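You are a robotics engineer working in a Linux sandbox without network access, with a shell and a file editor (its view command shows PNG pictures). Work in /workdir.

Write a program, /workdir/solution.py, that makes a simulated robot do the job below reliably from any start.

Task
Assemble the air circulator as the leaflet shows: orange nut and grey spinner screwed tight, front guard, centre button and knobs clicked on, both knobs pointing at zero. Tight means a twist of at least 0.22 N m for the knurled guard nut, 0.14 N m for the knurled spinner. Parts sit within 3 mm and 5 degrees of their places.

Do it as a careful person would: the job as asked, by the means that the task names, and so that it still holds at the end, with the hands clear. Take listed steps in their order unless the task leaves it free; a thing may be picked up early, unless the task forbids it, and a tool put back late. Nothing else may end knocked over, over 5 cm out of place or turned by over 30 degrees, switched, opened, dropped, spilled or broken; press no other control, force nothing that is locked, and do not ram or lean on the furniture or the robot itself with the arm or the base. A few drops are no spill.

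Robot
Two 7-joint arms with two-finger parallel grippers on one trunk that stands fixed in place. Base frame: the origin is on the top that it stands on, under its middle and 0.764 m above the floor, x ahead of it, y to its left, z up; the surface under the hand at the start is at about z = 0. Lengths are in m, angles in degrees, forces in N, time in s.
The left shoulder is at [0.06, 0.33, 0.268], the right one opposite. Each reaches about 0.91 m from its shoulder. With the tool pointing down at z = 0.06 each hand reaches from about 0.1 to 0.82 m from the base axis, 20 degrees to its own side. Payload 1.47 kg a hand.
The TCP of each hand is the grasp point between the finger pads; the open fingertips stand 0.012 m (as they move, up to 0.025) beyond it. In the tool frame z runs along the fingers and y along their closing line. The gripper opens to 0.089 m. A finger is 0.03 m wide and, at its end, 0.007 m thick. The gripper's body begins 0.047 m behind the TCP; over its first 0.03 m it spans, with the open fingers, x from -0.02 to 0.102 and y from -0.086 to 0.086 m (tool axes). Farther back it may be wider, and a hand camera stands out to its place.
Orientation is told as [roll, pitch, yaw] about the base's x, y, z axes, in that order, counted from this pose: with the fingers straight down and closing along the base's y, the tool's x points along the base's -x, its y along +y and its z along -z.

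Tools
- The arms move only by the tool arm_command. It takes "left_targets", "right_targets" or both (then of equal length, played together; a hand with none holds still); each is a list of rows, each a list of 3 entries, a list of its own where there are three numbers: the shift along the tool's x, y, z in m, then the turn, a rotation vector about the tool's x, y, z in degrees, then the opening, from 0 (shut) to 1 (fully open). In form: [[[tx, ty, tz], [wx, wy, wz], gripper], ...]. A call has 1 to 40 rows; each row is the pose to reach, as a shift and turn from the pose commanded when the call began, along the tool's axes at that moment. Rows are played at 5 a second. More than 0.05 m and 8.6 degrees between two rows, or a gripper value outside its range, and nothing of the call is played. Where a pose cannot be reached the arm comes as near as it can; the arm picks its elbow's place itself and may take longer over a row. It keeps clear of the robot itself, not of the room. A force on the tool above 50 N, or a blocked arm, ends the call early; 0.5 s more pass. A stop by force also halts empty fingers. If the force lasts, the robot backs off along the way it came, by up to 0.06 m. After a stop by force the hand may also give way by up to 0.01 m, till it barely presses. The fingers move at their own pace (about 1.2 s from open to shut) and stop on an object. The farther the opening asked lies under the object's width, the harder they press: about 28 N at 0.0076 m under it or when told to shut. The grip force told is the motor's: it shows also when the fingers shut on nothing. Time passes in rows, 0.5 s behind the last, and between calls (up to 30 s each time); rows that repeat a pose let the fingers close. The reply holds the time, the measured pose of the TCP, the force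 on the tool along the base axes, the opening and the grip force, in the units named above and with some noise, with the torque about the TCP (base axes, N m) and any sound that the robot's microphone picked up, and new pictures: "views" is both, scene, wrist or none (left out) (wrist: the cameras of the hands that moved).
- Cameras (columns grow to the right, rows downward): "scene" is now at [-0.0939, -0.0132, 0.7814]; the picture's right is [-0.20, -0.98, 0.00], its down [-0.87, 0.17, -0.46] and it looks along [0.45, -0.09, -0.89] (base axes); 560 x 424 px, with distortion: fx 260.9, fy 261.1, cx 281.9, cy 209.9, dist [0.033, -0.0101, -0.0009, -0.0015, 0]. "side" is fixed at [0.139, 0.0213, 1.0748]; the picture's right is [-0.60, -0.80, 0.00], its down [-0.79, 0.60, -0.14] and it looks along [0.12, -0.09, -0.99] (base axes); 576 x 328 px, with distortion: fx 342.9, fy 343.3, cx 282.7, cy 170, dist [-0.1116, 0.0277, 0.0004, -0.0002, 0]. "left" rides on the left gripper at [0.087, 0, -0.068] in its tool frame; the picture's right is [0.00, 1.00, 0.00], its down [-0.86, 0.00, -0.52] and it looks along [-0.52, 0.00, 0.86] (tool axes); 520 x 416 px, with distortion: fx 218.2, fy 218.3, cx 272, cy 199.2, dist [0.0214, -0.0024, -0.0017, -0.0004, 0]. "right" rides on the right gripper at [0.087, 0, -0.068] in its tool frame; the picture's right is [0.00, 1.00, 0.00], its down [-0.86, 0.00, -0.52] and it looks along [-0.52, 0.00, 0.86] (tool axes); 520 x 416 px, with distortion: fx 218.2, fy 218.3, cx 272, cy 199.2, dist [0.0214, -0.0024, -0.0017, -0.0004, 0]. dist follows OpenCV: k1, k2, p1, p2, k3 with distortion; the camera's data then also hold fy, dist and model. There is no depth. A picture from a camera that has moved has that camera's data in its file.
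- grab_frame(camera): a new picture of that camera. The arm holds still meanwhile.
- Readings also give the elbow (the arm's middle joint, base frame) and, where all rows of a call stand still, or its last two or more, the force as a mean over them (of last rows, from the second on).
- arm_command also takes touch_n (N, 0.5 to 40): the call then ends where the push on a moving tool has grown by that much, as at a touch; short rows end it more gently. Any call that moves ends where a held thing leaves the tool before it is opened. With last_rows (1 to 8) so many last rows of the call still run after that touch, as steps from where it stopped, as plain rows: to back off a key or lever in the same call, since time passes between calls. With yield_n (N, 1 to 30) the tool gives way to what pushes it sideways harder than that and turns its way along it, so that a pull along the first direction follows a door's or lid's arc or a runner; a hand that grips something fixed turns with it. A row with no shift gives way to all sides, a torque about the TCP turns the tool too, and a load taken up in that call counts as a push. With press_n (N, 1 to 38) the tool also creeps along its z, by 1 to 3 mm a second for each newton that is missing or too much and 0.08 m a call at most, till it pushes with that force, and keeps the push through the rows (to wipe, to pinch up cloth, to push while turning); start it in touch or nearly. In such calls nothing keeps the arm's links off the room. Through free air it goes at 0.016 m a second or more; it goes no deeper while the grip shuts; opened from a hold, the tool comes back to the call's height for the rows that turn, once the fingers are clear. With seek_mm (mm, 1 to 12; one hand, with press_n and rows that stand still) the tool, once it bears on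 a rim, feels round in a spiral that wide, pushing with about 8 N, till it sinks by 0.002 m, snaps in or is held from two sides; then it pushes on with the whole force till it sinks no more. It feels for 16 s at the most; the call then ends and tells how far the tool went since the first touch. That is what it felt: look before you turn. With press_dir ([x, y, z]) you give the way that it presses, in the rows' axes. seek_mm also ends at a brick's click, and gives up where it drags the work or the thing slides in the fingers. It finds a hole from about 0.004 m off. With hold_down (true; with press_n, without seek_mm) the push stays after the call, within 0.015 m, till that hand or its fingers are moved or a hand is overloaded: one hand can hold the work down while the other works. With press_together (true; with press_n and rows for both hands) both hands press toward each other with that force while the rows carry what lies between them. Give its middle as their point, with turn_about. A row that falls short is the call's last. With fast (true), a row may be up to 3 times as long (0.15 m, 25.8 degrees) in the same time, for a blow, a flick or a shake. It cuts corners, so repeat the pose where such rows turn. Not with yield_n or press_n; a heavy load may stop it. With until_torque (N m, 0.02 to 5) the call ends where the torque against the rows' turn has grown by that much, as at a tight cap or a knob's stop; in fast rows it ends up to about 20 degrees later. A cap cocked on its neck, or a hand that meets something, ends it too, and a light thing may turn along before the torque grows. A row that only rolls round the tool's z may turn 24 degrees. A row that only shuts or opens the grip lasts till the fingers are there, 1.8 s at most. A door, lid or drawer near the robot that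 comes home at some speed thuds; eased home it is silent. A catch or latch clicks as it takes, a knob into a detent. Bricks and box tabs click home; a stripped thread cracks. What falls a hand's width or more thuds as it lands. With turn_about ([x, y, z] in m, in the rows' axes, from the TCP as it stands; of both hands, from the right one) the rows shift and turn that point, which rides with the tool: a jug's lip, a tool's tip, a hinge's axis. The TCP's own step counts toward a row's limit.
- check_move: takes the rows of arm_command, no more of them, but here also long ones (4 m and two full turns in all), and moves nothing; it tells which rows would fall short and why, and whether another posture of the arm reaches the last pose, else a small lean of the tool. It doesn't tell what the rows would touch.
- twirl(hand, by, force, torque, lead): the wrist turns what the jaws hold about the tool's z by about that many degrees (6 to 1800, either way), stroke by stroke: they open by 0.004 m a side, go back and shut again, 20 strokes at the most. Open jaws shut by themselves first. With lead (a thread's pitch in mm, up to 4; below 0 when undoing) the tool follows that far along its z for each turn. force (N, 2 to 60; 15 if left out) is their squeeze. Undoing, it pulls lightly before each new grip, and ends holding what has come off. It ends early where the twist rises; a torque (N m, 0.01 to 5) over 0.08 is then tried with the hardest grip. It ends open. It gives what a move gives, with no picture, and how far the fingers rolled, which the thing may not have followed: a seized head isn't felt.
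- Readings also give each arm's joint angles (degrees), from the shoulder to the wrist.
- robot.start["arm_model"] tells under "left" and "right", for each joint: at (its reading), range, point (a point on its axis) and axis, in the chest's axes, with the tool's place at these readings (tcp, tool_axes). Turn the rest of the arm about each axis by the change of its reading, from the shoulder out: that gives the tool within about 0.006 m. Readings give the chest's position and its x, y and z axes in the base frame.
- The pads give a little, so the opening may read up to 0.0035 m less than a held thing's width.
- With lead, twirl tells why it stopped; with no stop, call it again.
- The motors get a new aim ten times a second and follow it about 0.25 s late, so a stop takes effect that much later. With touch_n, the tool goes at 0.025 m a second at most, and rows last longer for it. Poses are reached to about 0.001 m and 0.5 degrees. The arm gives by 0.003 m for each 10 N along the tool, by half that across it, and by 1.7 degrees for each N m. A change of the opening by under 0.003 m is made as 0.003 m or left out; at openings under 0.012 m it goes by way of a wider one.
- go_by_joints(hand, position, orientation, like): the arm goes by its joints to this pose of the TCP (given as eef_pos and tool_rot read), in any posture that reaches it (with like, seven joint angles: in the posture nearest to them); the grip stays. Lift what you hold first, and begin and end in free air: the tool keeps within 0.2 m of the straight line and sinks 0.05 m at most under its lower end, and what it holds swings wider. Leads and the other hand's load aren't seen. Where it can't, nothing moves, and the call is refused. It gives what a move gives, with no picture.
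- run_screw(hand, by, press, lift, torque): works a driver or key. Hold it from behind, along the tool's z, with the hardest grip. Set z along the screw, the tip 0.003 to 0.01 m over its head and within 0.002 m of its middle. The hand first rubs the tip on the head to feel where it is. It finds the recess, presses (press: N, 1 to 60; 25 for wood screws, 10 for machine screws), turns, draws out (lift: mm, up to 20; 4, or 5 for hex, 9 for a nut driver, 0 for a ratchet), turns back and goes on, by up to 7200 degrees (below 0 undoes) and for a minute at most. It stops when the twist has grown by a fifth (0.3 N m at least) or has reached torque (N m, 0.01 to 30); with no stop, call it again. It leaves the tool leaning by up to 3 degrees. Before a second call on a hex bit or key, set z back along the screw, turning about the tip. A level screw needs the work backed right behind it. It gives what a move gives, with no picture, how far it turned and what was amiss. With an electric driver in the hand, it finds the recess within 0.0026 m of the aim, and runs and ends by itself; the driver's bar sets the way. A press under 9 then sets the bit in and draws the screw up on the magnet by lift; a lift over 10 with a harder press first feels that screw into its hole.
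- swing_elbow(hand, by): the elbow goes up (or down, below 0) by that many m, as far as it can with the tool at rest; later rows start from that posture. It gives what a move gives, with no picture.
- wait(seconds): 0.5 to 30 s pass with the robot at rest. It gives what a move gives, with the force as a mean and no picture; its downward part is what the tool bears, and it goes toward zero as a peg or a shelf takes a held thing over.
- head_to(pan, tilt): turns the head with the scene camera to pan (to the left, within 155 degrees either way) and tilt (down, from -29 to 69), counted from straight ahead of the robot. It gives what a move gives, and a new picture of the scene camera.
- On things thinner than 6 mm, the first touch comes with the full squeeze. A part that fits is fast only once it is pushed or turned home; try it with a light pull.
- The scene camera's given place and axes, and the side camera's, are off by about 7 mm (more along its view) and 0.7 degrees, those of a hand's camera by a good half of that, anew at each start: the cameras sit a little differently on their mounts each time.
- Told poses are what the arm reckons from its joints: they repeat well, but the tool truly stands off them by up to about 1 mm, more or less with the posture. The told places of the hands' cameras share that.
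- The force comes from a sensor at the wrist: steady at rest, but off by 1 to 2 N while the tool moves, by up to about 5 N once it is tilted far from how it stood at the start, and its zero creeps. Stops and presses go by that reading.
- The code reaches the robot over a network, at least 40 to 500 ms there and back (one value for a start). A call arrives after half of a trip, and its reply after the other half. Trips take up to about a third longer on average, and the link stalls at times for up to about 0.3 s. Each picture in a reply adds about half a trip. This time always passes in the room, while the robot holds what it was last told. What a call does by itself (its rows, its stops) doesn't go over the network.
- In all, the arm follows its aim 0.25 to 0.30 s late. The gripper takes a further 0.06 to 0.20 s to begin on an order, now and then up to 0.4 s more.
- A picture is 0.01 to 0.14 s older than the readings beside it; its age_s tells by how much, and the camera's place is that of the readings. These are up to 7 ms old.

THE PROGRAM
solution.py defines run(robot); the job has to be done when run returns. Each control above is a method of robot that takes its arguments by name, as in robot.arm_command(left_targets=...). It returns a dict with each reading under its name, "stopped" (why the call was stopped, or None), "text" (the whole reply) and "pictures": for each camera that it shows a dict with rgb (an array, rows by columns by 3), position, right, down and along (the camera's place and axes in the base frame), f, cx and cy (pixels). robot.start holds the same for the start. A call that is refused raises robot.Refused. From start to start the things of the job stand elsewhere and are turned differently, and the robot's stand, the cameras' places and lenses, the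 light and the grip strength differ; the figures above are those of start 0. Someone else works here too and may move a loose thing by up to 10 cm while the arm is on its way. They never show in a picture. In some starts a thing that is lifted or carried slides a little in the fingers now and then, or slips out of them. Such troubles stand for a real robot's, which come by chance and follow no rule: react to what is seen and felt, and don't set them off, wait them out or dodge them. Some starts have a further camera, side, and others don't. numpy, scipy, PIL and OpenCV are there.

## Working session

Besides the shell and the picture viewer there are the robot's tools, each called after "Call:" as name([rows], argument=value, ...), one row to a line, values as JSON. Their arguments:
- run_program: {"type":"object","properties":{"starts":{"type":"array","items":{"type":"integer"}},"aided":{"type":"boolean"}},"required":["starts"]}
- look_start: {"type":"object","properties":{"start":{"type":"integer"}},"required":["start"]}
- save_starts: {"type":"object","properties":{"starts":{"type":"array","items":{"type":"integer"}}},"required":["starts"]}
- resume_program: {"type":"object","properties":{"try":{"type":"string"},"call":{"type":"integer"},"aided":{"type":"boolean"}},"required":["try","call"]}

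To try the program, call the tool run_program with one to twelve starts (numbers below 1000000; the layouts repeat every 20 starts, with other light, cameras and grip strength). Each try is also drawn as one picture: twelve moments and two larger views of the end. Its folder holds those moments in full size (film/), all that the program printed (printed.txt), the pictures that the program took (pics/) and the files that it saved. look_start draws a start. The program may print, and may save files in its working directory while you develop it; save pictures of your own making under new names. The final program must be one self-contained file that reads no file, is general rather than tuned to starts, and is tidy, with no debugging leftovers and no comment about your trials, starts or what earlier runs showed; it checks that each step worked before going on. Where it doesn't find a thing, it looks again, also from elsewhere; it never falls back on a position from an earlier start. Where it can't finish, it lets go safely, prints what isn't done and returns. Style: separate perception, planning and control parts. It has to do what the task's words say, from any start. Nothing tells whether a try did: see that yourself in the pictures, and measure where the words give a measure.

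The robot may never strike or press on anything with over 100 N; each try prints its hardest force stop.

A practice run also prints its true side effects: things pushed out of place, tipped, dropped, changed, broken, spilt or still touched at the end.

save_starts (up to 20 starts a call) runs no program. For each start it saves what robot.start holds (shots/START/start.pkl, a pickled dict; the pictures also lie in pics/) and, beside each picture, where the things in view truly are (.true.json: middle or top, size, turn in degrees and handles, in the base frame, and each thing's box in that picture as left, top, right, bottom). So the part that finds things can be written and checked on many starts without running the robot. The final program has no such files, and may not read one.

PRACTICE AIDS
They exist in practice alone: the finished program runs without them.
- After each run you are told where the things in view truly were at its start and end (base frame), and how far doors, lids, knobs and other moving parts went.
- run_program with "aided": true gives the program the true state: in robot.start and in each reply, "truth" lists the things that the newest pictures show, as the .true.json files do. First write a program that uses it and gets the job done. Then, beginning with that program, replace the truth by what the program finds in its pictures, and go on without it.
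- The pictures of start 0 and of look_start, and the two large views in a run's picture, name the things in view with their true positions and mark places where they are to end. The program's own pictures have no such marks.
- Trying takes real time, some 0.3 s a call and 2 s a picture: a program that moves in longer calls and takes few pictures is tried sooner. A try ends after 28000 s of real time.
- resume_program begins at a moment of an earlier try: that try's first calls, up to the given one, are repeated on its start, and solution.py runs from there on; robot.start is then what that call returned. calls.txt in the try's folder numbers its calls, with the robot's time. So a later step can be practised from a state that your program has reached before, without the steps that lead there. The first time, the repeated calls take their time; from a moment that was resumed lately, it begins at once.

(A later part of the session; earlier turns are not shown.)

Call:
run_program(starts=[60,63,73,75,81,85,86,88,90,92,97,99], aided=true)

```text
start 60: the program ran to its end; ended at 1067 s after 547 calls; force stops 0; side effects: none; picture: runs/038_start60/film.png
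truly, at the start (base frame, m): fan motor stand middle [0.272, -0.108, 0.082], turned -90.0 degrees; rear fan guard middle [0.361, 0.167, 0.032], turned -90.0 degrees; fan rotor middle [0.205, 0.054, 0.022], turned -90.0 degrees; knurled guard nut middle [0.305, -0.233, 0.015], turned -90.0 degrees; knurled spinner middle [0.21, -0.232, 0.019], turned -90.0 degrees; front fan guard middle [0.359, -0.378, 0.038], turned -90.0 degrees; centre button middle [0.204, -0.307, 0.017], turned -90.0 degrees; fan control knob middle [0.206, 0.183, 0.018], turned -90.0 degrees; fan control knob middle [0.204, -0.397, 0.018], turned -90.0 degrees; air circulator leaflet middle [0.593, -0.021, 0.133], turned -91.0 degrees; rubber mallet middle [0.31, -0.6, 0.029], turned 6.0 degrees; spray bottle trigger middle [0.617, -0.666, 0.225], turned to -0.0 degrees (shut 0.0, open 20.0); right tool box catch middle [0.288, -0.777, 0.132], turned to 0.0 degrees (shut 0.0, open 100.0); air circulator kit board middle [0.295, -0.108, 0.005], turned -90.0 degrees; left tool box catch middle [0.512, -0.777, 0.132], turned to 0.0 degrees (shut 0.0, open 100.0); tape measure middle [0.57, -0.325, 0.033], turned -60.0 degrees
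truly, at the end (base frame, m): fan motor stand middle [0.269, -0.109, 0.082], turned -90.0 degrees; rear fan guard middle [0.307, -0.108, 0.122], turned 167.0 degrees; fan rotor middle [0.303, -0.111, 0.131], turned -121.0 degrees; knurled guard nut middle [0.308, -0.109, 0.108], turned -122.0 degrees; knurled spinner middle [0.308, -0.109, 0.154], turned 57.0 degrees; front fan guard middle [0.307, -0.108, 0.167], turned -40.0 degrees; centre button middle [0.307, -0.108, 0.195], turned -61.0 degrees; fan control knob middle [0.2, -0.139, 0.046], turned -88.0 degrees; fan control knob middle [0.201, -0.077, 0.046], turned -90.0 degrees; right tool box catch middle [0.288, -0.777, 0.132], turned to 0.0 degrees (shut 0.0, open 100.0); tool box lid middle [0.4, -0.887, 0.166], turned to -0.0 degrees (shut 0.0, open 105.0); white side panel middle [0.402, 0.607, 0.107], turned -77.0 degrees; white side panel middle [0.364, 0.861, 0.116], turned -80.0 degrees; clear screwdriver middle [0.233, 0.654, 0.006], turned -87.0 degrees; yellow t-shirt middle [0.026, -0.777, 0.011], its own corners (two of the hem, then the upper outer ends) [[0.136, -0.75, 0.013], [0.135, -0.825, 0.008], [0.056, -0.844, 0.009], [0.055, -0.714, 0.011]], the middle of its top edge [0.138, -0.773, 0.009], 29% lying open
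truly, parts that move: spray bottle trigger turns from 0 (shut) to 20 (open) degrees: -0 at the start, -0 to -0 on the way, -0 at the end; right tool box catch turns from 0 (shut) to 100 (open) degrees: 0 at the start, 0 to 0 on the way, 0 at the end; left tool box catch turns from 0 (shut) to 100 (open) degrees: 0 at the start, 0 to 0 on the way, 0 at the end; tool box lid turns from 0 (shut) to 105 (open) degrees: -0 at the start, -0 to -0 on the way, -0 at the end
The air circulator is assembled.
cpu 24 real 1759 calls 466 looks 80

start 63: the program ran to its end; ended at 1020 s after 528 calls; force stops 0; side effects: none; picture: runs/038_start63/film.png
truly, at the start (base frame, m): fan motor stand middle [0.44, 0.091, 0.082], turned -13.0 degrees; rear fan guard middle [0.412, 0.304, 0.032], turned -91.0 degrees; fan rotor middle [0.254, 0.195, 0.022], turned -91.0 degrees; knurled guard nut middle [0.347, -0.094, 0.015], turned -91.0 degrees; knurled spinner middle [0.252, -0.092, 0.019], turned -91.0 degrees; front fan guard middle [0.399, -0.24, 0.038], turned -91.0 degrees; centre button middle [0.246, -0.167, 0.017], turned -91.0 degrees; fan control knob middle [0.257, 0.323, 0.018], turned -91.0 degrees; fan control knob middle [0.244, -0.257, 0.018], turned -91.0 degrees; air circulator kit board middle [0.34, 0.031, 0.005], turned -91.0 degrees; air circulator leaflet middle [0.641, 0.094, 0.133], turned -89.0 degrees; rubber mallet middle [0.36, -0.45, 0.029], turned 6.0 degrees; tape measure middle [0.62, -0.175, 0.033], turned -60.0 degrees
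truly, at the end (base frame, m): fan motor stand middle [0.439, 0.092, 0.082], turned -14.0 degrees; rear fan guard middle [0.449, 0.129, 0.122], turned -111.0 degrees; fan rotor middle [0.447, 0.125, 0.131], turned -72.0 degrees; knurled guard nut middle [0.449, 0.129, 0.108], turned -65.0 degrees; knurled spinner middle [0.449, 0.129, 0.154], turned -48.0 degrees; front fan guard middle [0.449, 0.129, 0.167], turned -51.0 degrees; centre button middle [0.449, 0.129, 0.195], turned -43.0 degrees; fan control knob middle [0.393, 0.033, 0.046], turned -13.0 degrees; fan control knob middle [0.453, 0.018, 0.046], turned -14.0 degrees; right tool box catch middle [0.338, -0.627, 0.132], turned to 0.0 degrees (shut 0.0, open 100.0); yellow t-shirt middle [0.076, -0.627, 0.011], its own corners (two of the hem, then the upper outer ends) [[0.186, -0.6, 0.013], [0.185, -0.675, 0.008], [0.106, -0.694, 0.009], [0.106, -0.564, 0.011]], the middle of its top edge [0.188, -0.623, 0.009], 29% lying open; tool box lid middle [0.45, -0.737, 0.166], turned to -0.0 degrees (shut 0.0, open 105.0)
truly, parts that move: spray bottle trigger turns from 0 (shut) to 20 (open) degrees: -0 at the start, -0 to -0 on the way, -0 at the end; right tool box catch turns from 0 (shut) to 100 (open) degrees: 0 at the start, 0 to 0 on the way, 0 at the end; left tool box catch turns from 0 (shut) to 100 (open) degrees: 0 at the start, 0 to 0 on the way, 0 at the end; tool box lid turns from 0 (shut) to 105 (open) degrees: -0 at the start, -0 to -0 on the way, -0 at the end
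Trying again: the fingers did not close on the centre button.
The air circulator is assembled.
cpu 11 real 1811 calls 453 looks 74

start 73: the program ran to its end; ended at 966 s after 460 calls; force stops 0; side effects: none; picture: runs/038_start73/film.png
truly, at the start (base frame, m): fan motor stand middle [0.362, -0.196, 0.082], turned -93.0 degrees; rear fan guard middle [0.408, 0.081, 0.032], turned -90.0 degrees; fan rotor middle [0.252, -0.031, 0.022], turned -90.0 degrees; knurled guard nut middle [0.343, -0.309, 0.015], turned 95.0 degrees; knurled spinner middle [0.256, -0.317, 0.019], turned -90.0 degrees; front fan guard middle [0.405, -0.463, 0.038], turned -90.0 degrees; centre button middle [0.25, -0.392, 0.017], turned -90.0 degrees; fan control knob middle [0.254, 0.098, 0.018], turned -90.0 degrees; fan control knob middle [0.249, -0.482, 0.018], turned -90.0 degrees; air circulator leaflet middle [0.63, -0.145, 0.133], turned -91.0 degrees; tape measure middle [0.62, -0.425, 0.033], turned -60.0 degrees; spray bottle trigger middle [0.667, -0.766, 0.225], turned to -0.0 degrees (shut 0.0, open 20.0); rubber mallet middle [0.36, -0.7, 0.029], turned 6.0 degrees; air circulator kit board middle [0.341, -0.193, 0.005], turned -90.0 degrees; blue cloth middle [0.5, 0.245, 0.012], its own corners [[0.455, 0.294, 0.003], [0.45, 0.284, 0.009], [0.435, 0.274, 0.009], [0.453, 0.292, 0.021]], 29% lying open
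truly, at the end (base frame, m): fan motor stand middle [0.36, -0.197, 0.082], turned -94.0 degrees; rear fan guard middle [0.398, -0.201, 0.122], turned -92.0 degrees; fan rotor middle [0.394, -0.201, 0.131], turned -131.0 degrees; knurled guard nut middle [0.398, -0.2, 0.108], turned -152.0 degrees; knurled spinner middle [0.398, -0.2, 0.154], turned -84.0 degrees; front fan guard middle [0.398, -0.201, 0.167], turned -51.0 degrees; centre button middle [0.398, -0.201, 0.195], turned -51.0 degrees; fan control knob middle [0.294, -0.162, 0.046], turned -95.0 degrees; fan control knob middle [0.29, -0.224, 0.046], turned -95.0 degrees; white side panel middle [0.414, 0.761, 0.116], turned -80.0 degrees
truly, parts that move: spray bottle trigger turns from 0 (shut) to 20 (open) degrees: -0 at the start, -0 to -0 on the way, -0 at the end; left tool box catch turns from 0 (shut) to 100 (open) degrees: 0 at the start, 0 to 0 on the way, 0 at the end
The air circulator is assembled.
cpu 10 real 1728 calls 382 looks 77

start 75: the program ran to its end; ended at 1046 s after 478 calls; force stops 0; side effects: none; picture: runs/038_start75/film.png
truly, at the start (base frame, m): fan motor stand middle [0.339, -0.132, 0.082], turned -95.0 degrees; rear fan guard middle [0.36, 0.145, 0.032], turned -90.0 degrees; fan rotor middle [0.204, 0.032, 0.022], turned -90.0 degrees; knurled guard nut middle [0.31, -0.269, 0.015], turned 83.0 degrees; knurled spinner middle [0.21, -0.255, 0.019], turned -90.0 degrees; front fan guard middle [0.36, -0.4, 0.038], turned -90.0 degrees; centre button middle [0.205, -0.33, 0.017], turned -90.0 degrees; fan control knob middle [0.205, 0.16, 0.018], turned -90.0 degrees; fan control knob middle [0.205, -0.42, 0.018], turned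 -90.0 degrees; air circulator leaflet middle [0.59, -0.045, 0.133], turned -90.0 degrees; rubber mallet middle [0.31, -0.6, 0.029], turned 6.0 degrees; air circulator kit board middle [0.295, -0.13, 0.005], turned -90.0 degrees; right tool box catch middle [0.288, -0.777, 0.132], turned to 0.0 degrees (shut 0.0, open 100.0); left tool box catch middle [0.512, -0.777, 0.132], turned to 0.0 degrees (shut 0.0, open 100.0); spray bottle middle [0.63, -0.7, 0.135], turned -70.0 degrees; tape measure middle [0.57, -0.325, 0.033], turned -60.0 degrees
truly, at the end (base frame, m): fan motor stand middle [0.337, -0.134, 0.082], turned -96.0 degrees; rear fan guard middle [0.375, -0.138, 0.122], turned -82.0 degrees; fan rotor middle [0.371, -0.139, 0.131], turned -131.0 degrees; knurled guard nut middle [0.375, -0.138, 0.108], turned -169.0 degrees; knurled spinner middle [0.375, -0.138, 0.154], turned 11.0 degrees; front fan guard middle [0.375, -0.138, 0.167], turned -50.0 degrees; centre button middle [0.375, -0.138, 0.195], turned -59.0 degrees; fan control knob middle [0.265, -0.157, 0.046], turned -97.0 degrees; fan control knob middle [0.272, -0.095, 0.046], turned -97.0 degrees; right tool box catch middle [0.288, -0.777, 0.132], turned to 0.0 degrees (shut 0.0, open 100.0); tool box lid middle [0.4, -0.887, 0.166], turned to -0.0 degrees (shut 0.0, open 105.0); white side panel middle [0.401, 0.607, 0.107], turned -77.0 degrees; yellow t-shirt middle [0.027, -0.777, 0.011], its own corners (two of the hem, then the upper outer ends) [[0.136, -0.75, 0.013], [0.135, -0.825, 0.008], [0.056, -0.844, 0.009], [0.056, -0.714, 0.011]], the middle of its top edge [0.138, -0.773, 0.009], 29% lying open
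truly, parts that move: right tool box catch turns from 0 (shut) to 100 (open) degrees: 0 at the start, 0 to 0 on the way, 0 at the end; left tool box catch turns from 0 (shut) to 100 (open) degrees: 0 at the start, 0 to 0 on the way, 0 at the end; tool box lid turns from 0 (shut) to 105 (open) degrees: -0 at the start, -0 to -0 on the way, -0 at the end; spray bottle trigger turns from 0 (shut) to 20 (open) degrees: -0 at the start, -0 to -0 on the way, -0 at the end
The air circulator is assembled.
cpu 11 real 1865 calls 403 looks 74

start 81: the program ran to its end; ended at 1141 s after 537 calls; force stops 0; side effects: none; picture: runs/038_start81/film.png
truly, at the start (base frame, m): fan motor stand middle [0.31, 0.05, 0.082], turned -90.0 degrees; rear fan guard middle [0.399, 0.325, 0.032], turned -90.0 degrees; fan rotor middle [0.243, 0.212, 0.022], turned -90.0 degrees; knurled guard nut middle [0.364, -0.081, 0.015], turned 111.0 degrees; knurled spinner middle [0.249, -0.075, 0.019], turned -90.0 degrees; front fan guard middle [0.399, -0.22, 0.038], turned -90.0 degrees; centre button middle [0.244, -0.15, 0.017], turned -90.0 degrees; fan control knob middle [0.244, 0.34, 0.018], turned -90.0 degrees; fan control knob middle [0.244, -0.24, 0.018], turned -90.0 degrees; tape measure middle [0.62, -0.175, 0.033], turned -60.0 degrees; rubber mallet middle [0.36, -0.45, 0.029], turned 6.0 degrees; air circulator kit board middle [0.334, 0.05, 0.005], turned -90.0 degrees; air circulator leaflet middle [0.631, 0.122, 0.133], turned -91.0 degrees; spray bottle trigger middle [0.667, -0.516, 0.225], turned to -0.0 degrees (shut 0.0, open 20.0); sponge middle [0.68, -0.38, 0.016]
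truly, at the end (base frame, m): fan motor stand middle [0.309, 0.051, 0.082], turned -90.0 degrees; rear fan guard middle [0.348, 0.051, 0.122], turned -139.0 degrees; fan rotor middle [0.344, 0.048, 0.131], turned -110.0 degrees; knurled guard nut middle [0.347, 0.051, 0.108], turned -149.0 degrees; knurled spinner middle [0.347, 0.051, 0.154], turned -40.0 degrees; front fan guard middle [0.348, 0.051, 0.167], turned -60.0 degrees; centre button middle [0.348, 0.051, 0.195], turned -78.0 degrees; fan control knob middle [0.24, 0.081, 0.046], turned -90.0 degrees; fan control knob middle [0.24, 0.019, 0.046], turned -89.0 degrees; right tool box catch middle [0.338, -0.627, 0.132], turned to 0.0 degrees (shut 0.0, open 100.0); yellow t-shirt middle [0.076, -0.627, 0.011], its own corners (two of the hem, then the upper outer ends) [[0.186, -0.6, 0.013], [0.185, -0.675, 0.008], [0.106, -0.694, 0.009], [0.106, -0.564, 0.011]], the middle of its top edge [0.188, -0.623, 0.009], 29% lying open; tool box lid middle [0.45, -0.737, 0.166], turned to -0.0 degrees (shut 0.0, open 105.0)
truly, parts that move: spray bottle trigger turns from 0 (shut) to 20 (open) degrees: -0 at the start, -0 to -0 on the way, -0 at the end; right tool box catch turns from 0 (shut) to 100 (open) degrees: 0 at the start, 0 to 0 on the way, 0 at the end; left tool box catch turns from 0 (shut) to 100 (open) degrees: 0 at the start, 0 to 0 on the way, 0 at the end; tool box lid turns from 0 (shut) to 105 (open) degrees: -0 at the start, -0 to -0 on the way, -0 at the end
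The air circulator is assembled.
cpu 11 real 1917 calls 462 looks 74

start 85: the program ran to its end; ended at 1063 s after 545 calls; force stops 0; side effects: none; picture: runs/038_start85/film.png
truly, at the start (base frame, m): fan motor stand middle [0.322, 0.042, 0.082], turned -90.0 degrees; rear fan guard middle [0.412, 0.316, 0.032], turned -90.0 degrees; fan rotor middle [0.256, 0.204, 0.022], turned -90.0 degrees; knurled guard nut middle [0.354, -0.084, 0.015], turned -90.0 degrees; knurled spinner middle [0.259, -0.083, 0.019], turned -90.0 degrees; front fan guard middle [0.408, -0.229, 0.038], turned -90.0 degrees; centre button middle [0.254, -0.158, 0.017], turned -90.0 degrees; fan control knob middle [0.257, 0.332, 0.018], turned -90.0 degrees; fan control knob middle [0.253, -0.248, 0.018], turned -90.0 degrees; rubber mallet middle [0.36, -0.45, 0.029], turned 6.0 degrees; air circulator kit board middle [0.345, 0.041, 0.005], turned -90.0 degrees; tape measure middle [0.62, -0.175, 0.033], turned -60.0 degrees; air circulator leaflet middle [0.637, 0.103, 0.133], turned -91.0 degrees; spray bottle trigger middle [0.667, -0.516, 0.225], turned to -0.0 degrees (shut 0.0, open 20.0); right tool box catch middle [0.338, -0.627, 0.132], turned to 0.0 degrees (shut 0.0, open 100.0); sponge middle [0.68, -0.38, 0.016]
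truly, at the end (base frame, m): fan motor stand middle [0.321, 0.04, 0.082], turned -91.0 degrees; rear fan guard middle [0.36, 0.04, 0.122], turned -132.0 degrees; fan rotor middle [0.355, 0.037, 0.131], turned -110.0 degrees; knurled guard nut middle [0.359, 0.039, 0.108], turned 26.0 degrees; knurled spinner middle [0.359, 0.039, 0.154], turned -36.0 degrees; front fan guard middle [0.36, 0.04, 0.167], turned -60.0 degrees; centre button middle [0.36, 0.04, 0.195], turned -76.0 degrees; fan control knob middle [0.253, 0.072, 0.046], turned -92.0 degrees; fan control knob middle [0.252, 0.01, 0.046], turned -91.0 degrees; right tool box catch middle [0.338, -0.627, 0.132], turned to 0.0 degrees (shut 0.0, open 100.0); yellow t-shirt middle [0.076, -0.627, 0.011], its own corners (two of the hem, then the upper outer ends) [[0.186, -0.6, 0.013], [0.185, -0.675, 0.008], [0.106, -0.694, 0.009], [0.106, -0.564, 0.011]], the middle of its top edge [0.188, -0.623, 0.009], 29% lying open; tool box lid middle [0.45, -0.737, 0.166], turned to -0.0 degrees (shut 0.0, open 105.0)
truly, parts that move: spray bottle trigger turns from 0 (shut) to 20 (open) degrees: -0 at the start, -0 to -0 on the way, -0 at the end; right tool box catch turns from 0 (shut) to 100 (open) degrees: 0 at the start, 0 to 0 on the way, 0 at the end; left tool box catch turns from 0 (shut) to 100 (open) degrees: 0 at the start, 0 to 0 on the way, 0 at the end; tool box lid turns from 0 (shut) to 105 (open) degrees: -0 at the start, -0 to -0 on the way, -0 at the end
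Trying again: the fingers did not close on the rotor.
The air circulator is assembled.
cpu 13 real 1808 calls 467 looks 77

start 86: the program ran to its end; ended at 1100 s after 541 calls; force stops 0; side effects: none; picture: runs/038_start86/film.png
truly, at the start (base frame, m): fan motor stand middle [0.32, -0.07, 0.082], turned -90.0 degrees; rear fan guard middle [0.41, 0.204, 0.032], turned -90.0 degrees; fan rotor middle [0.254, 0.092, 0.022], turned -90.0 degrees; knurled guard nut middle [0.369, -0.211, 0.015], turned 89.0 degrees; knurled spinner middle [0.257, -0.195, 0.019], turned -90.0 degrees; front fan guard middle [0.406, -0.341, 0.038], turned -90.0 degrees; centre button middle [0.251, -0.27, 0.017], turned -90.0 degrees; fan control knob middle [0.255, 0.22, 0.018], turned -90.0 degrees; fan control knob middle [0.251, -0.36, 0.018], turned -90.0 degrees; right tool box catch middle [0.338, -0.727, 0.132], turned to 0.0 degrees (shut 0.0, open 100.0); air circulator kit board middle [0.343, -0.07, 0.005], turned -90.0 degrees; air circulator leaflet middle [0.638, -0.001, 0.133], turned -87.0 degrees; rubber mallet middle [0.36, -0.55, 0.029], turned 6.0 degrees; spray bottle trigger middle [0.667, -0.616, 0.225], turned to -0.0 degrees (shut 0.0, open 20.0); left tool box catch middle [0.562, -0.727, 0.132], turned to 0.0 degrees (shut 0.0, open 100.0); tool box lid middle [0.45, -0.837, 0.166], turned to -0.0 degrees (shut 0.0, open 105.0)
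truly, at the end (base frame, m): fan motor stand middle [0.319, -0.073, 0.082], turned -92.0 degrees; rear fan guard middle [0.357, -0.073, 0.122], turned 174.0 degrees; fan rotor middle [0.353, -0.076, 0.131], turned -122.0 degrees; knurled guard nut middle [0.357, -0.074, 0.108], turned 169.0 degrees; knurled spinner middle [0.357, -0.074, 0.154], turned -44.0 degrees; front fan guard middle [0.357, -0.073, 0.167], turned -51.0 degrees; centre button middle [0.357, -0.073, 0.195], turned -70.0 degrees; fan control knob middle [0.251, -0.039, 0.046], turned -89.0 degrees; fan control knob middle [0.249, -0.101, 0.046], turned -92.0 degrees; right tool box catch middle [0.338, -0.727, 0.132], turned to 0.0 degrees (shut 0.0, open 100.0); yellow t-shirt middle [0.076, -0.727, 0.011], its own corners (two of the hem, then the upper outer ends) [[0.186, -0.7, 0.013], [0.185, -0.775, 0.008], [0.106, -0.794, 0.009], [0.105, -0.664, 0.011]], the middle of its top edge [0.188, -0.723, 0.009], 29% lying open; tool box lid middle [0.45, -0.837, 0.166], turned to -0.0 degrees (shut 0.0, open 105.0); clear screwdriver middle [0.283, 0.704, 0.006], turned -87.0 degrees
truly, parts that move: right tool box catch turns from 0 (shut) to 100 (open) degrees: 0 at the start, 0 to 0 on the way, 0 at the end; spray bottle trigger turns from 0 (shut) to 20 (open) degrees: -0 at the start, -0 to -0 on the way, -0 at the end; left tool box catch turns from 0 (shut) to 100 (open) degrees: 0 at the start, 0 to 0 on the way, 0 at the end; tool box lid turns from 0 (shut) to 105 (open) degrees: -0 at the start, -0 to -0 on the way, -0 at the end
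The air circulator is assembled.
cpu 11 real 1944 calls 466 looks 74

start 88: the program ran to its end; ended at 1042 s after 542 calls; force stops 0; side effects: none; picture: runs/038_start88/film.png
truly, at the start (base frame, m): fan motor stand middle [0.289, -0.077, 0.082], turned -84.0 degrees; rear fan guard middle [0.41, 0.195, 0.032], turned -90.0 degrees; fan rotor middle [0.254, 0.082, 0.022], turned -90.0 degrees; knurled guard nut middle [0.355, -0.205, 0.015], turned -90.0 degrees; knurled spinner middle [0.26, -0.205, 0.019], turned -90.0 degrees; front fan guard middle [0.41, -0.35, 0.038], turned -90.0 degrees; centre button middle [0.255, -0.28, 0.017], turned -90.0 degrees; fan control knob middle [0.255, 0.21, 0.018], turned -90.0 degrees; fan control knob middle [0.255, -0.37, 0.018], turned -90.0 degrees; air circulator leaflet middle [0.635, 0.0, 0.133], turned -90.0 degrees; right tool box catch middle [0.338, -0.727, 0.132], turned to 0.0 degrees (shut 0.0, open 100.0); air circulator kit board middle [0.345, -0.08, 0.005], turned -90.0 degrees; spray bottle trigger middle [0.667, -0.616, 0.225], turned to -0.0 degrees (shut 0.0, open 20.0); left tool box catch middle [0.562, -0.727, 0.132], turned to 0.0 degrees (shut 0.0, open 100.0); rubber mallet middle [0.36, -0.55, 0.029], turned 6.0 degrees; tape measure middle [0.62, -0.275, 0.033], turned -60.0 degrees
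truly, at the end (base frame, m): fan motor stand middle [0.284, -0.081, 0.082], turned -86.0 degrees; rear fan guard middle [0.323, -0.077, 0.122], turned 164.0 degrees; fan rotor middle [0.319, -0.08, 0.131], turned -111.0 degrees; knurled guard nut middle [0.323, -0.078, 0.108], turned -18.0 degrees; knurled spinner middle [0.323, -0.078, 0.154], turned 16.0 degrees; front fan guard middle [0.323, -0.077, 0.167], turned -46.0 degrees; centre button middle [0.323, -0.077, 0.195], turned -61.0 degrees; fan control knob middle [0.214, -0.055, 0.046], turned -80.0 degrees; fan control knob middle [0.218, -0.117, 0.046], turned -84.0 degrees; right tool box catch middle [0.338, -0.727, 0.132], turned to 0.0 degrees (shut 0.0, open 100.0); yellow t-shirt middle [0.076, -0.727, 0.011], its own corners (two of the hem, then the upper outer ends) [[0.186, -0.7, 0.013], [0.185, -0.775, 0.008], [0.106, -0.794, 0.009], [0.105, -0.664, 0.011]], the middle of its top edge [0.188, -0.723, 0.009], 29% lying open; tool box lid middle [0.45, -0.837, 0.166], turned to -0.0 degrees (shut 0.0, open 105.0); clear screwdriver middle [0.283, 0.704, 0.006], turned -87.0 degrees
truly, parts that move: right tool box catch turns from 0 (shut) to 100 (open) degrees: 0 at the start, 0 to 0 on the way, 0 at the end; spray bottle trigger turns from 0 (shut) to 20 (open) degrees: -0 at the start, -0 to -0 on the way, -0 at the end; left tool box catch turns from 0 (shut) to 100 (open) degrees: 0 at the start, 0 to 0 on the way, 0 at the end; tool box lid turns from 0 (shut) to 105 (open) degrees: -0 at the start, -0 to -0 on the way, -0 at the end
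The air circulator is assembled.
cpu 12 real 1809 calls 464 looks 77

start 90: the program ran to its end; ended at 986 s after 536 calls; force stops 0; side effects: none; picture: runs/038_start90/film.png
truly, at the start (base frame, m): fan motor stand middle [0.313, -0.17, 0.082], turned -89.0 degrees; rear fan guard middle [0.399, 0.106, 0.032], turned -89.0 degrees; fan rotor middle [0.244, -0.009, 0.022], turned -89.0 degrees; knurled guard nut middle [0.348, -0.294, 0.015], turned -89.0 degrees; knurled spinner middle [0.253, -0.296, 0.019], turned -89.0 degrees; front fan guard middle [0.405, -0.439, 0.038], turned -89.0 degrees; centre button middle [0.249, -0.371, 0.017], turned -89.0 degrees; fan control knob middle [0.243, 0.119, 0.018], turned -89.0 degrees; fan control knob middle [0.25, -0.461, 0.018], turned -89.0 degrees; air circulator leaflet middle [0.643, -0.058, 0.133], turned -91.0 degrees; air circulator kit board middle [0.337, -0.169, 0.005], turned -89.0 degrees; tape measure middle [0.62, -0.375, 0.033], turned -60.0 degrees; rubber mallet middle [0.36, -0.65, 0.029], turned 6.0 degrees
truly, at the end (base frame, m): fan motor stand middle [0.312, -0.171, 0.082], turned -91.0 degrees; rear fan guard middle [0.351, -0.172, 0.122], turned -92.0 degrees; fan rotor middle [0.347, -0.174, 0.131], turned -119.0 degrees; knurled guard nut middle [0.35, -0.172, 0.108], turned -111.0 degrees; knurled spinner middle [0.35, -0.172, 0.154], turned -101.0 degrees; front fan guard middle [0.351, -0.172, 0.167], turned -40.0 degrees; centre button middle [0.351, -0.172, 0.195], turned -48.0 degrees; fan control knob middle [0.243, -0.201, 0.046], turned -90.0 degrees; fan control knob middle [0.244, -0.139, 0.046], turned -92.0 degrees; right tool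 box catch middle [0.338, -0.827, 0.132], turned to 0.0 degrees (shut 0.0, open 100.0); yellow t-shirt middle [0.077, -0.827, 0.011], its own corners (two of the hem, then the upper outer ends) [[0.186, -0.8, 0.013], [0.185, -0.875, 0.008], [0.106, -0.894, 0.009], [0.106, -0.764, 0.011]], the middle of its top edge [0.188, -0.823, 0.009], 29% lying open; white side panel middle [0.414, 0.812, 0.116], turned -80.0 degrees
truly, parts that move: spray bottle trigger turns from 0 (shut) to 20 (open) degrees: -0 at the start, -0 to -0 on the way, -0 at the end; tool box lid turns from 0 (shut) to 105 (open) degrees: -0 at the start, -0 to -0 on the way, -0 at the end; left tool box catch turns from 0 (shut) to 100 (open) degrees: 0 at the start, 0 to 0 on the way, 0 at the end; right tool box catch turns from 0 (shut) to 100 (open) degrees: 0 at the start, 0 to 0 on the way, 0 at the end
The air circulator is assembled.
cpu 10 real 1810 calls 461 looks 74

start 92: the program ran to its end; ended at 1018 s after 500 calls; force stops 0; side effects: none; picture: runs/038_start92/film.png
truly, at the start (base frame, m): fan motor stand middle [0.272, 0.07, 0.082], turned -90.0 degrees; rear fan guard middle [0.36, 0.345, 0.032], turned -90.0 degrees; fan rotor middle [0.204, 0.232, 0.022], turned -90.0 degrees; knurled guard nut middle [0.305, -0.055, 0.015], turned -90.0 degrees; knurled spinner middle [0.21, -0.055, 0.019], turned -90.0 degrees; front fan guard middle [0.36, -0.2, 0.038], turned -90.0 degrees; centre button middle [0.205, -0.13, 0.017], turned -90.0 degrees; fan control knob middle [0.205, 0.36, 0.018], turned -90.0 degrees; fan control knob middle [0.205, -0.22, 0.018], turned -90.0 degrees; air circulator leaflet middle [0.585, 0.15, 0.133],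 turned -90.0 degrees; air circulator kit board middle [0.295, 0.07, 0.005], turned -90.0 degrees; tape measure middle [0.57, -0.125, 0.033], turned -60.0 degrees; rubber mallet middle [0.31, -0.4, 0.029], turned 6.0 degrees; spray bottle trigger middle [0.617, -0.466, 0.225], turned to -0.0 degrees (shut 0.0, open 20.0)
truly, at the end (base frame, m): fan motor stand middle [0.272, 0.07, 0.082], turned -90.0 degrees; rear fan guard middle [0.311, 0.069, 0.122], turned -140.0 degrees; fan rotor middle [0.306, 0.068, 0.131], turned -121.0 degrees; knurled guard nut middle [0.31, 0.07, 0.108], turned -72.0 degrees; knurled spinner middle [0.31, 0.07, 0.154], turned -50.0 degrees; front fan guard middle [0.311, 0.069, 0.167], turned -50.0 degrees; centre button middle [0.311, 0.069, 0.195], turned -81.0 degrees; fan control knob middle [0.203, 0.04, 0.046], turned -90.0 degrees; fan control knob middle [0.204, 0.102, 0.046], turned -91.0 degrees; right tool box catch middle [0.288, -0.577, 0.132], turned to 0.0 degrees (shut 0.0, open 100.0); tool box lid middle [0.4, -0.687, 0.166], turned to -0.0 degrees (shut 0.0, open 105.0); yellow t-shirt middle [0.026, -0.577, 0.011], its own corners (two of the hem, then the upper outer ends) [[0.136, -0.55, 0.013], [0.135, -0.625, 0.008], [0.056, -0.644, 0.009], [0.056, -0.514, 0.011]], the middle of its top edge [0.138, -0.573, 0.009], 29% lying open; white side panel middle [0.402, 0.807, 0.107], turned -77.0 degrees
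truly, parts that move: spray bottle trigger turns from 0 (shut) to 20 (open) degrees: -0 at the start, -0 to -0 on the way, -0 at the end; left tool box catch turns from 0 (shut) to 100 (open) degrees: 0 at the start, 0 to 0 on the way, 0 at the end; right tool box catch turns from 0 (shut) to 100 (open) degrees: 0 at the start, 0 to 0 on the way, 0 at the end; tool box lid turns from 0 (shut) to 105 (open) degrees: -0 at the start, -0 to -0 on the way, -0 at the end
The air circulator is assembled.
cpu 13 real 1887 calls 425 looks 74

start 97: the program ran to its end; ended at 1054 s after 513 calls; force stops 0; side effects: none; picture: runs/038_start97/film.png
truly, at the start (base frame, m): fan motor stand middle [0.349, 0.017, 0.082], turned -89.0 degrees; rear fan guard middle [0.404, 0.312, 0.032], turned -89.0 degrees; fan rotor middle [0.25, 0.196, 0.022], turned -89.0 degrees; knurled guard nut middle [0.354, -0.089, 0.015], turned -89.0 degrees; knurled spinner middle [0.259, -0.09, 0.019], turned -89.0 degrees; front fan guard middle [0.43, -0.223, 0.038], turned -4.0 degrees; centre button middle [0.255, -0.165, 0.017], turned -89.0 degrees; fan control knob middle [0.248, 0.325, 0.018], turned -89.0 degrees; fan control knob middle [0.257, -0.255, 0.018], turned -89.0 degrees; air circulator kit board middle [0.343, 0.036, 0.005], turned -89.0 degrees; rubber mallet middle [0.36, -0.45, 0.029], turned 6.0 degrees; air circulator leaflet middle [0.635, 0.1, 0.133], turned -90.0 degrees; tape measure middle [0.62, -0.175, 0.033], turned -60.0 degrees; right tool box catch middle [0.338, -0.627, 0.132], turned to 0.0 degrees (shut 0.0, open 100.0)
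truly, at the end (base frame, m): fan motor stand middle [0.349, 0.017, 0.082], turned -90.0 degrees; rear fan guard middle [0.387, 0.017, 0.122], turned -174.0 degrees; fan rotor middle [0.384, 0.013, 0.131], turned -96.0 degrees; knurled guard nut middle [0.387, 0.017, 0.108], turned 45.0 degrees; knurled spinner middle [0.387, 0.017, 0.154], turned -30.0 degrees; front fan guard middle [0.387, 0.017, 0.167], turned 26.0 degrees; centre button middle [0.387, 0.017, 0.195], turned -78.0 degrees; fan control knob middle [0.28, 0.048, 0.046], turned -89.0 degrees; fan control knob middle [0.28, -0.014, 0.046], turned -89.0 degrees; right tool box catch middle [0.338, -0.627, 0.132], turned to 0.0 degrees (shut 0.0, open 100.0); yellow t-shirt middle [0.076, -0.627, 0.011], its own corners (two of the hem, then the upper outer ends) [[0.186, -0.6, 0.013], [0.185, -0.675, 0.008], [0.106, -0.694, 0.009], [0.106, -0.564, 0.011]], the middle of its top edge [0.188, -0.623, 0.009], 29% lying open; tool box lid middle [0.45, -0.737, 0.166], turned to -0.0 degrees (shut 0.0, open 105.0)
truly, parts that move: right tool box catch turns from 0 (shut) to 100 (open) degrees: 0 at the start, 0 to 0 on the way, 0 at the end; left tool box catch turns from 0 (shut) to 100 (open) degrees: 0 at the start, 0 to 0 on the way, 0 at the end; tool box lid turns from 0 (shut) to 105 (open) degrees: -0 at the start, -0 to -0 on the way, -0 at the end; spray bottle trigger turns from 0 (shut) to 20 (open) degrees: -0 at the start, -0 to -0 on the way, -0 at the end
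The air circulator is assembled.
cpu 10 real 1777 calls 441 looks 71

start 99: the program ran to its end; ended at 1207 s after 513 calls; force stops 0; side effects: none; picture: runs/038_start99/film.png
truly, at the start (base frame, m): fan motor stand middle [0.315, 0.03, 0.082], turned -90.0 degrees; rear fan guard middle [0.406, 0.304, 0.032], turned -90.0 degrees; fan rotor middle [0.249, 0.192, 0.022], turned -90.0 degrees; knurled guard nut middle [0.348, -0.095, 0.015], turned -90.0 degrees; knurled spinner middle [0.253, -0.094, 0.019], turned -90.0 degrees; front fan guard middle [0.402, -0.241, 0.038], turned -90.0 degrees; centre button middle [0.247, -0.169, 0.017], turned -90.0 degrees; fan control knob middle [0.251, 0.321, 0.018], turned -90.0 degrees; fan control knob middle [0.247, -0.259, 0.018], turned -90.0 degrees; air circulator kit board middle [0.339, 0.03, 0.005], turned -90.0 degrees; tape measure middle [0.62, -0.175, 0.033], turned -60.0 degrees; air circulator leaflet middle [0.639, 0.121, 0.133], turned -92.0 degrees; rubber mallet middle [0.36, -0.45, 0.029], turned 6.0 degrees; spray bottle trigger middle [0.667, -0.516, 0.225], turned to -0.0 degrees (shut 0.0, open 20.0); sponge middle [0.68, -0.38, 0.016]
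truly, at the end (base frame, m): fan motor stand middle [0.314, 0.029, 0.082], turned -92.0 degrees; rear fan guard middle [0.352, 0.028, 0.122], turned -130.0 degrees; fan rotor middle [0.348, 0.026, 0.131], turned -122.0 degrees; knurled guard nut middle [0.353, 0.028, 0.108], turned -180.0 degrees; knurled spinner middle [0.353, 0.028, 0.154], turned -40.0 degrees; front fan guard middle [0.352, 0.028, 0.167], turned -50.0 degrees; centre button middle [0.352, 0.028, 0.195], turned -80.0 degrees; fan control knob middle [0.247, 0.062, 0.046], turned -91.0 degrees; fan control knob middle [0.245, 0.0, 0.046], turned -92.0 degrees; right tool box catch middle [0.338, -0.627, 0.132], turned to 0.0 degrees (shut 0.0, open 100.0); yellow t-shirt middle [0.076, -0.627, 0.011], its own corners (two of the hem, then the upper outer ends) [[0.186, -0.6, 0.013], [0.185, -0.675, 0.008], [0.106, -0.694, 0.009], [0.106, -0.564, 0.011]], the middle of its top edge [0.188, -0.623, 0.009], 29% lying open; tool box lid middle [0.45, -0.737, 0.166], turned to -0.0 degrees (shut 0.0, open 105.0)
truly, parts that move: spray bottle trigger turns from 0 (shut) to 20 (open) degrees: -0 at the start, -0 to -0 on the way, -0 at the end; right tool box catch turns from 0 (shut) to 100 (open) degrees: 0 at the start, 0 to 0 on the way, 0 at the end; left tool box catch turns from 0 (shut) to 100 (open) degrees: 0 at the start, 0 to 0 on the way, 0 at the end; tool box lid turns from 0 (shut) to 105 (open) degrees: -0 at the start, -0 to -0 on the way, -0 at the end
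The air circulator is assembled.
cpu 11 real 1916 calls 441 looks 71
```

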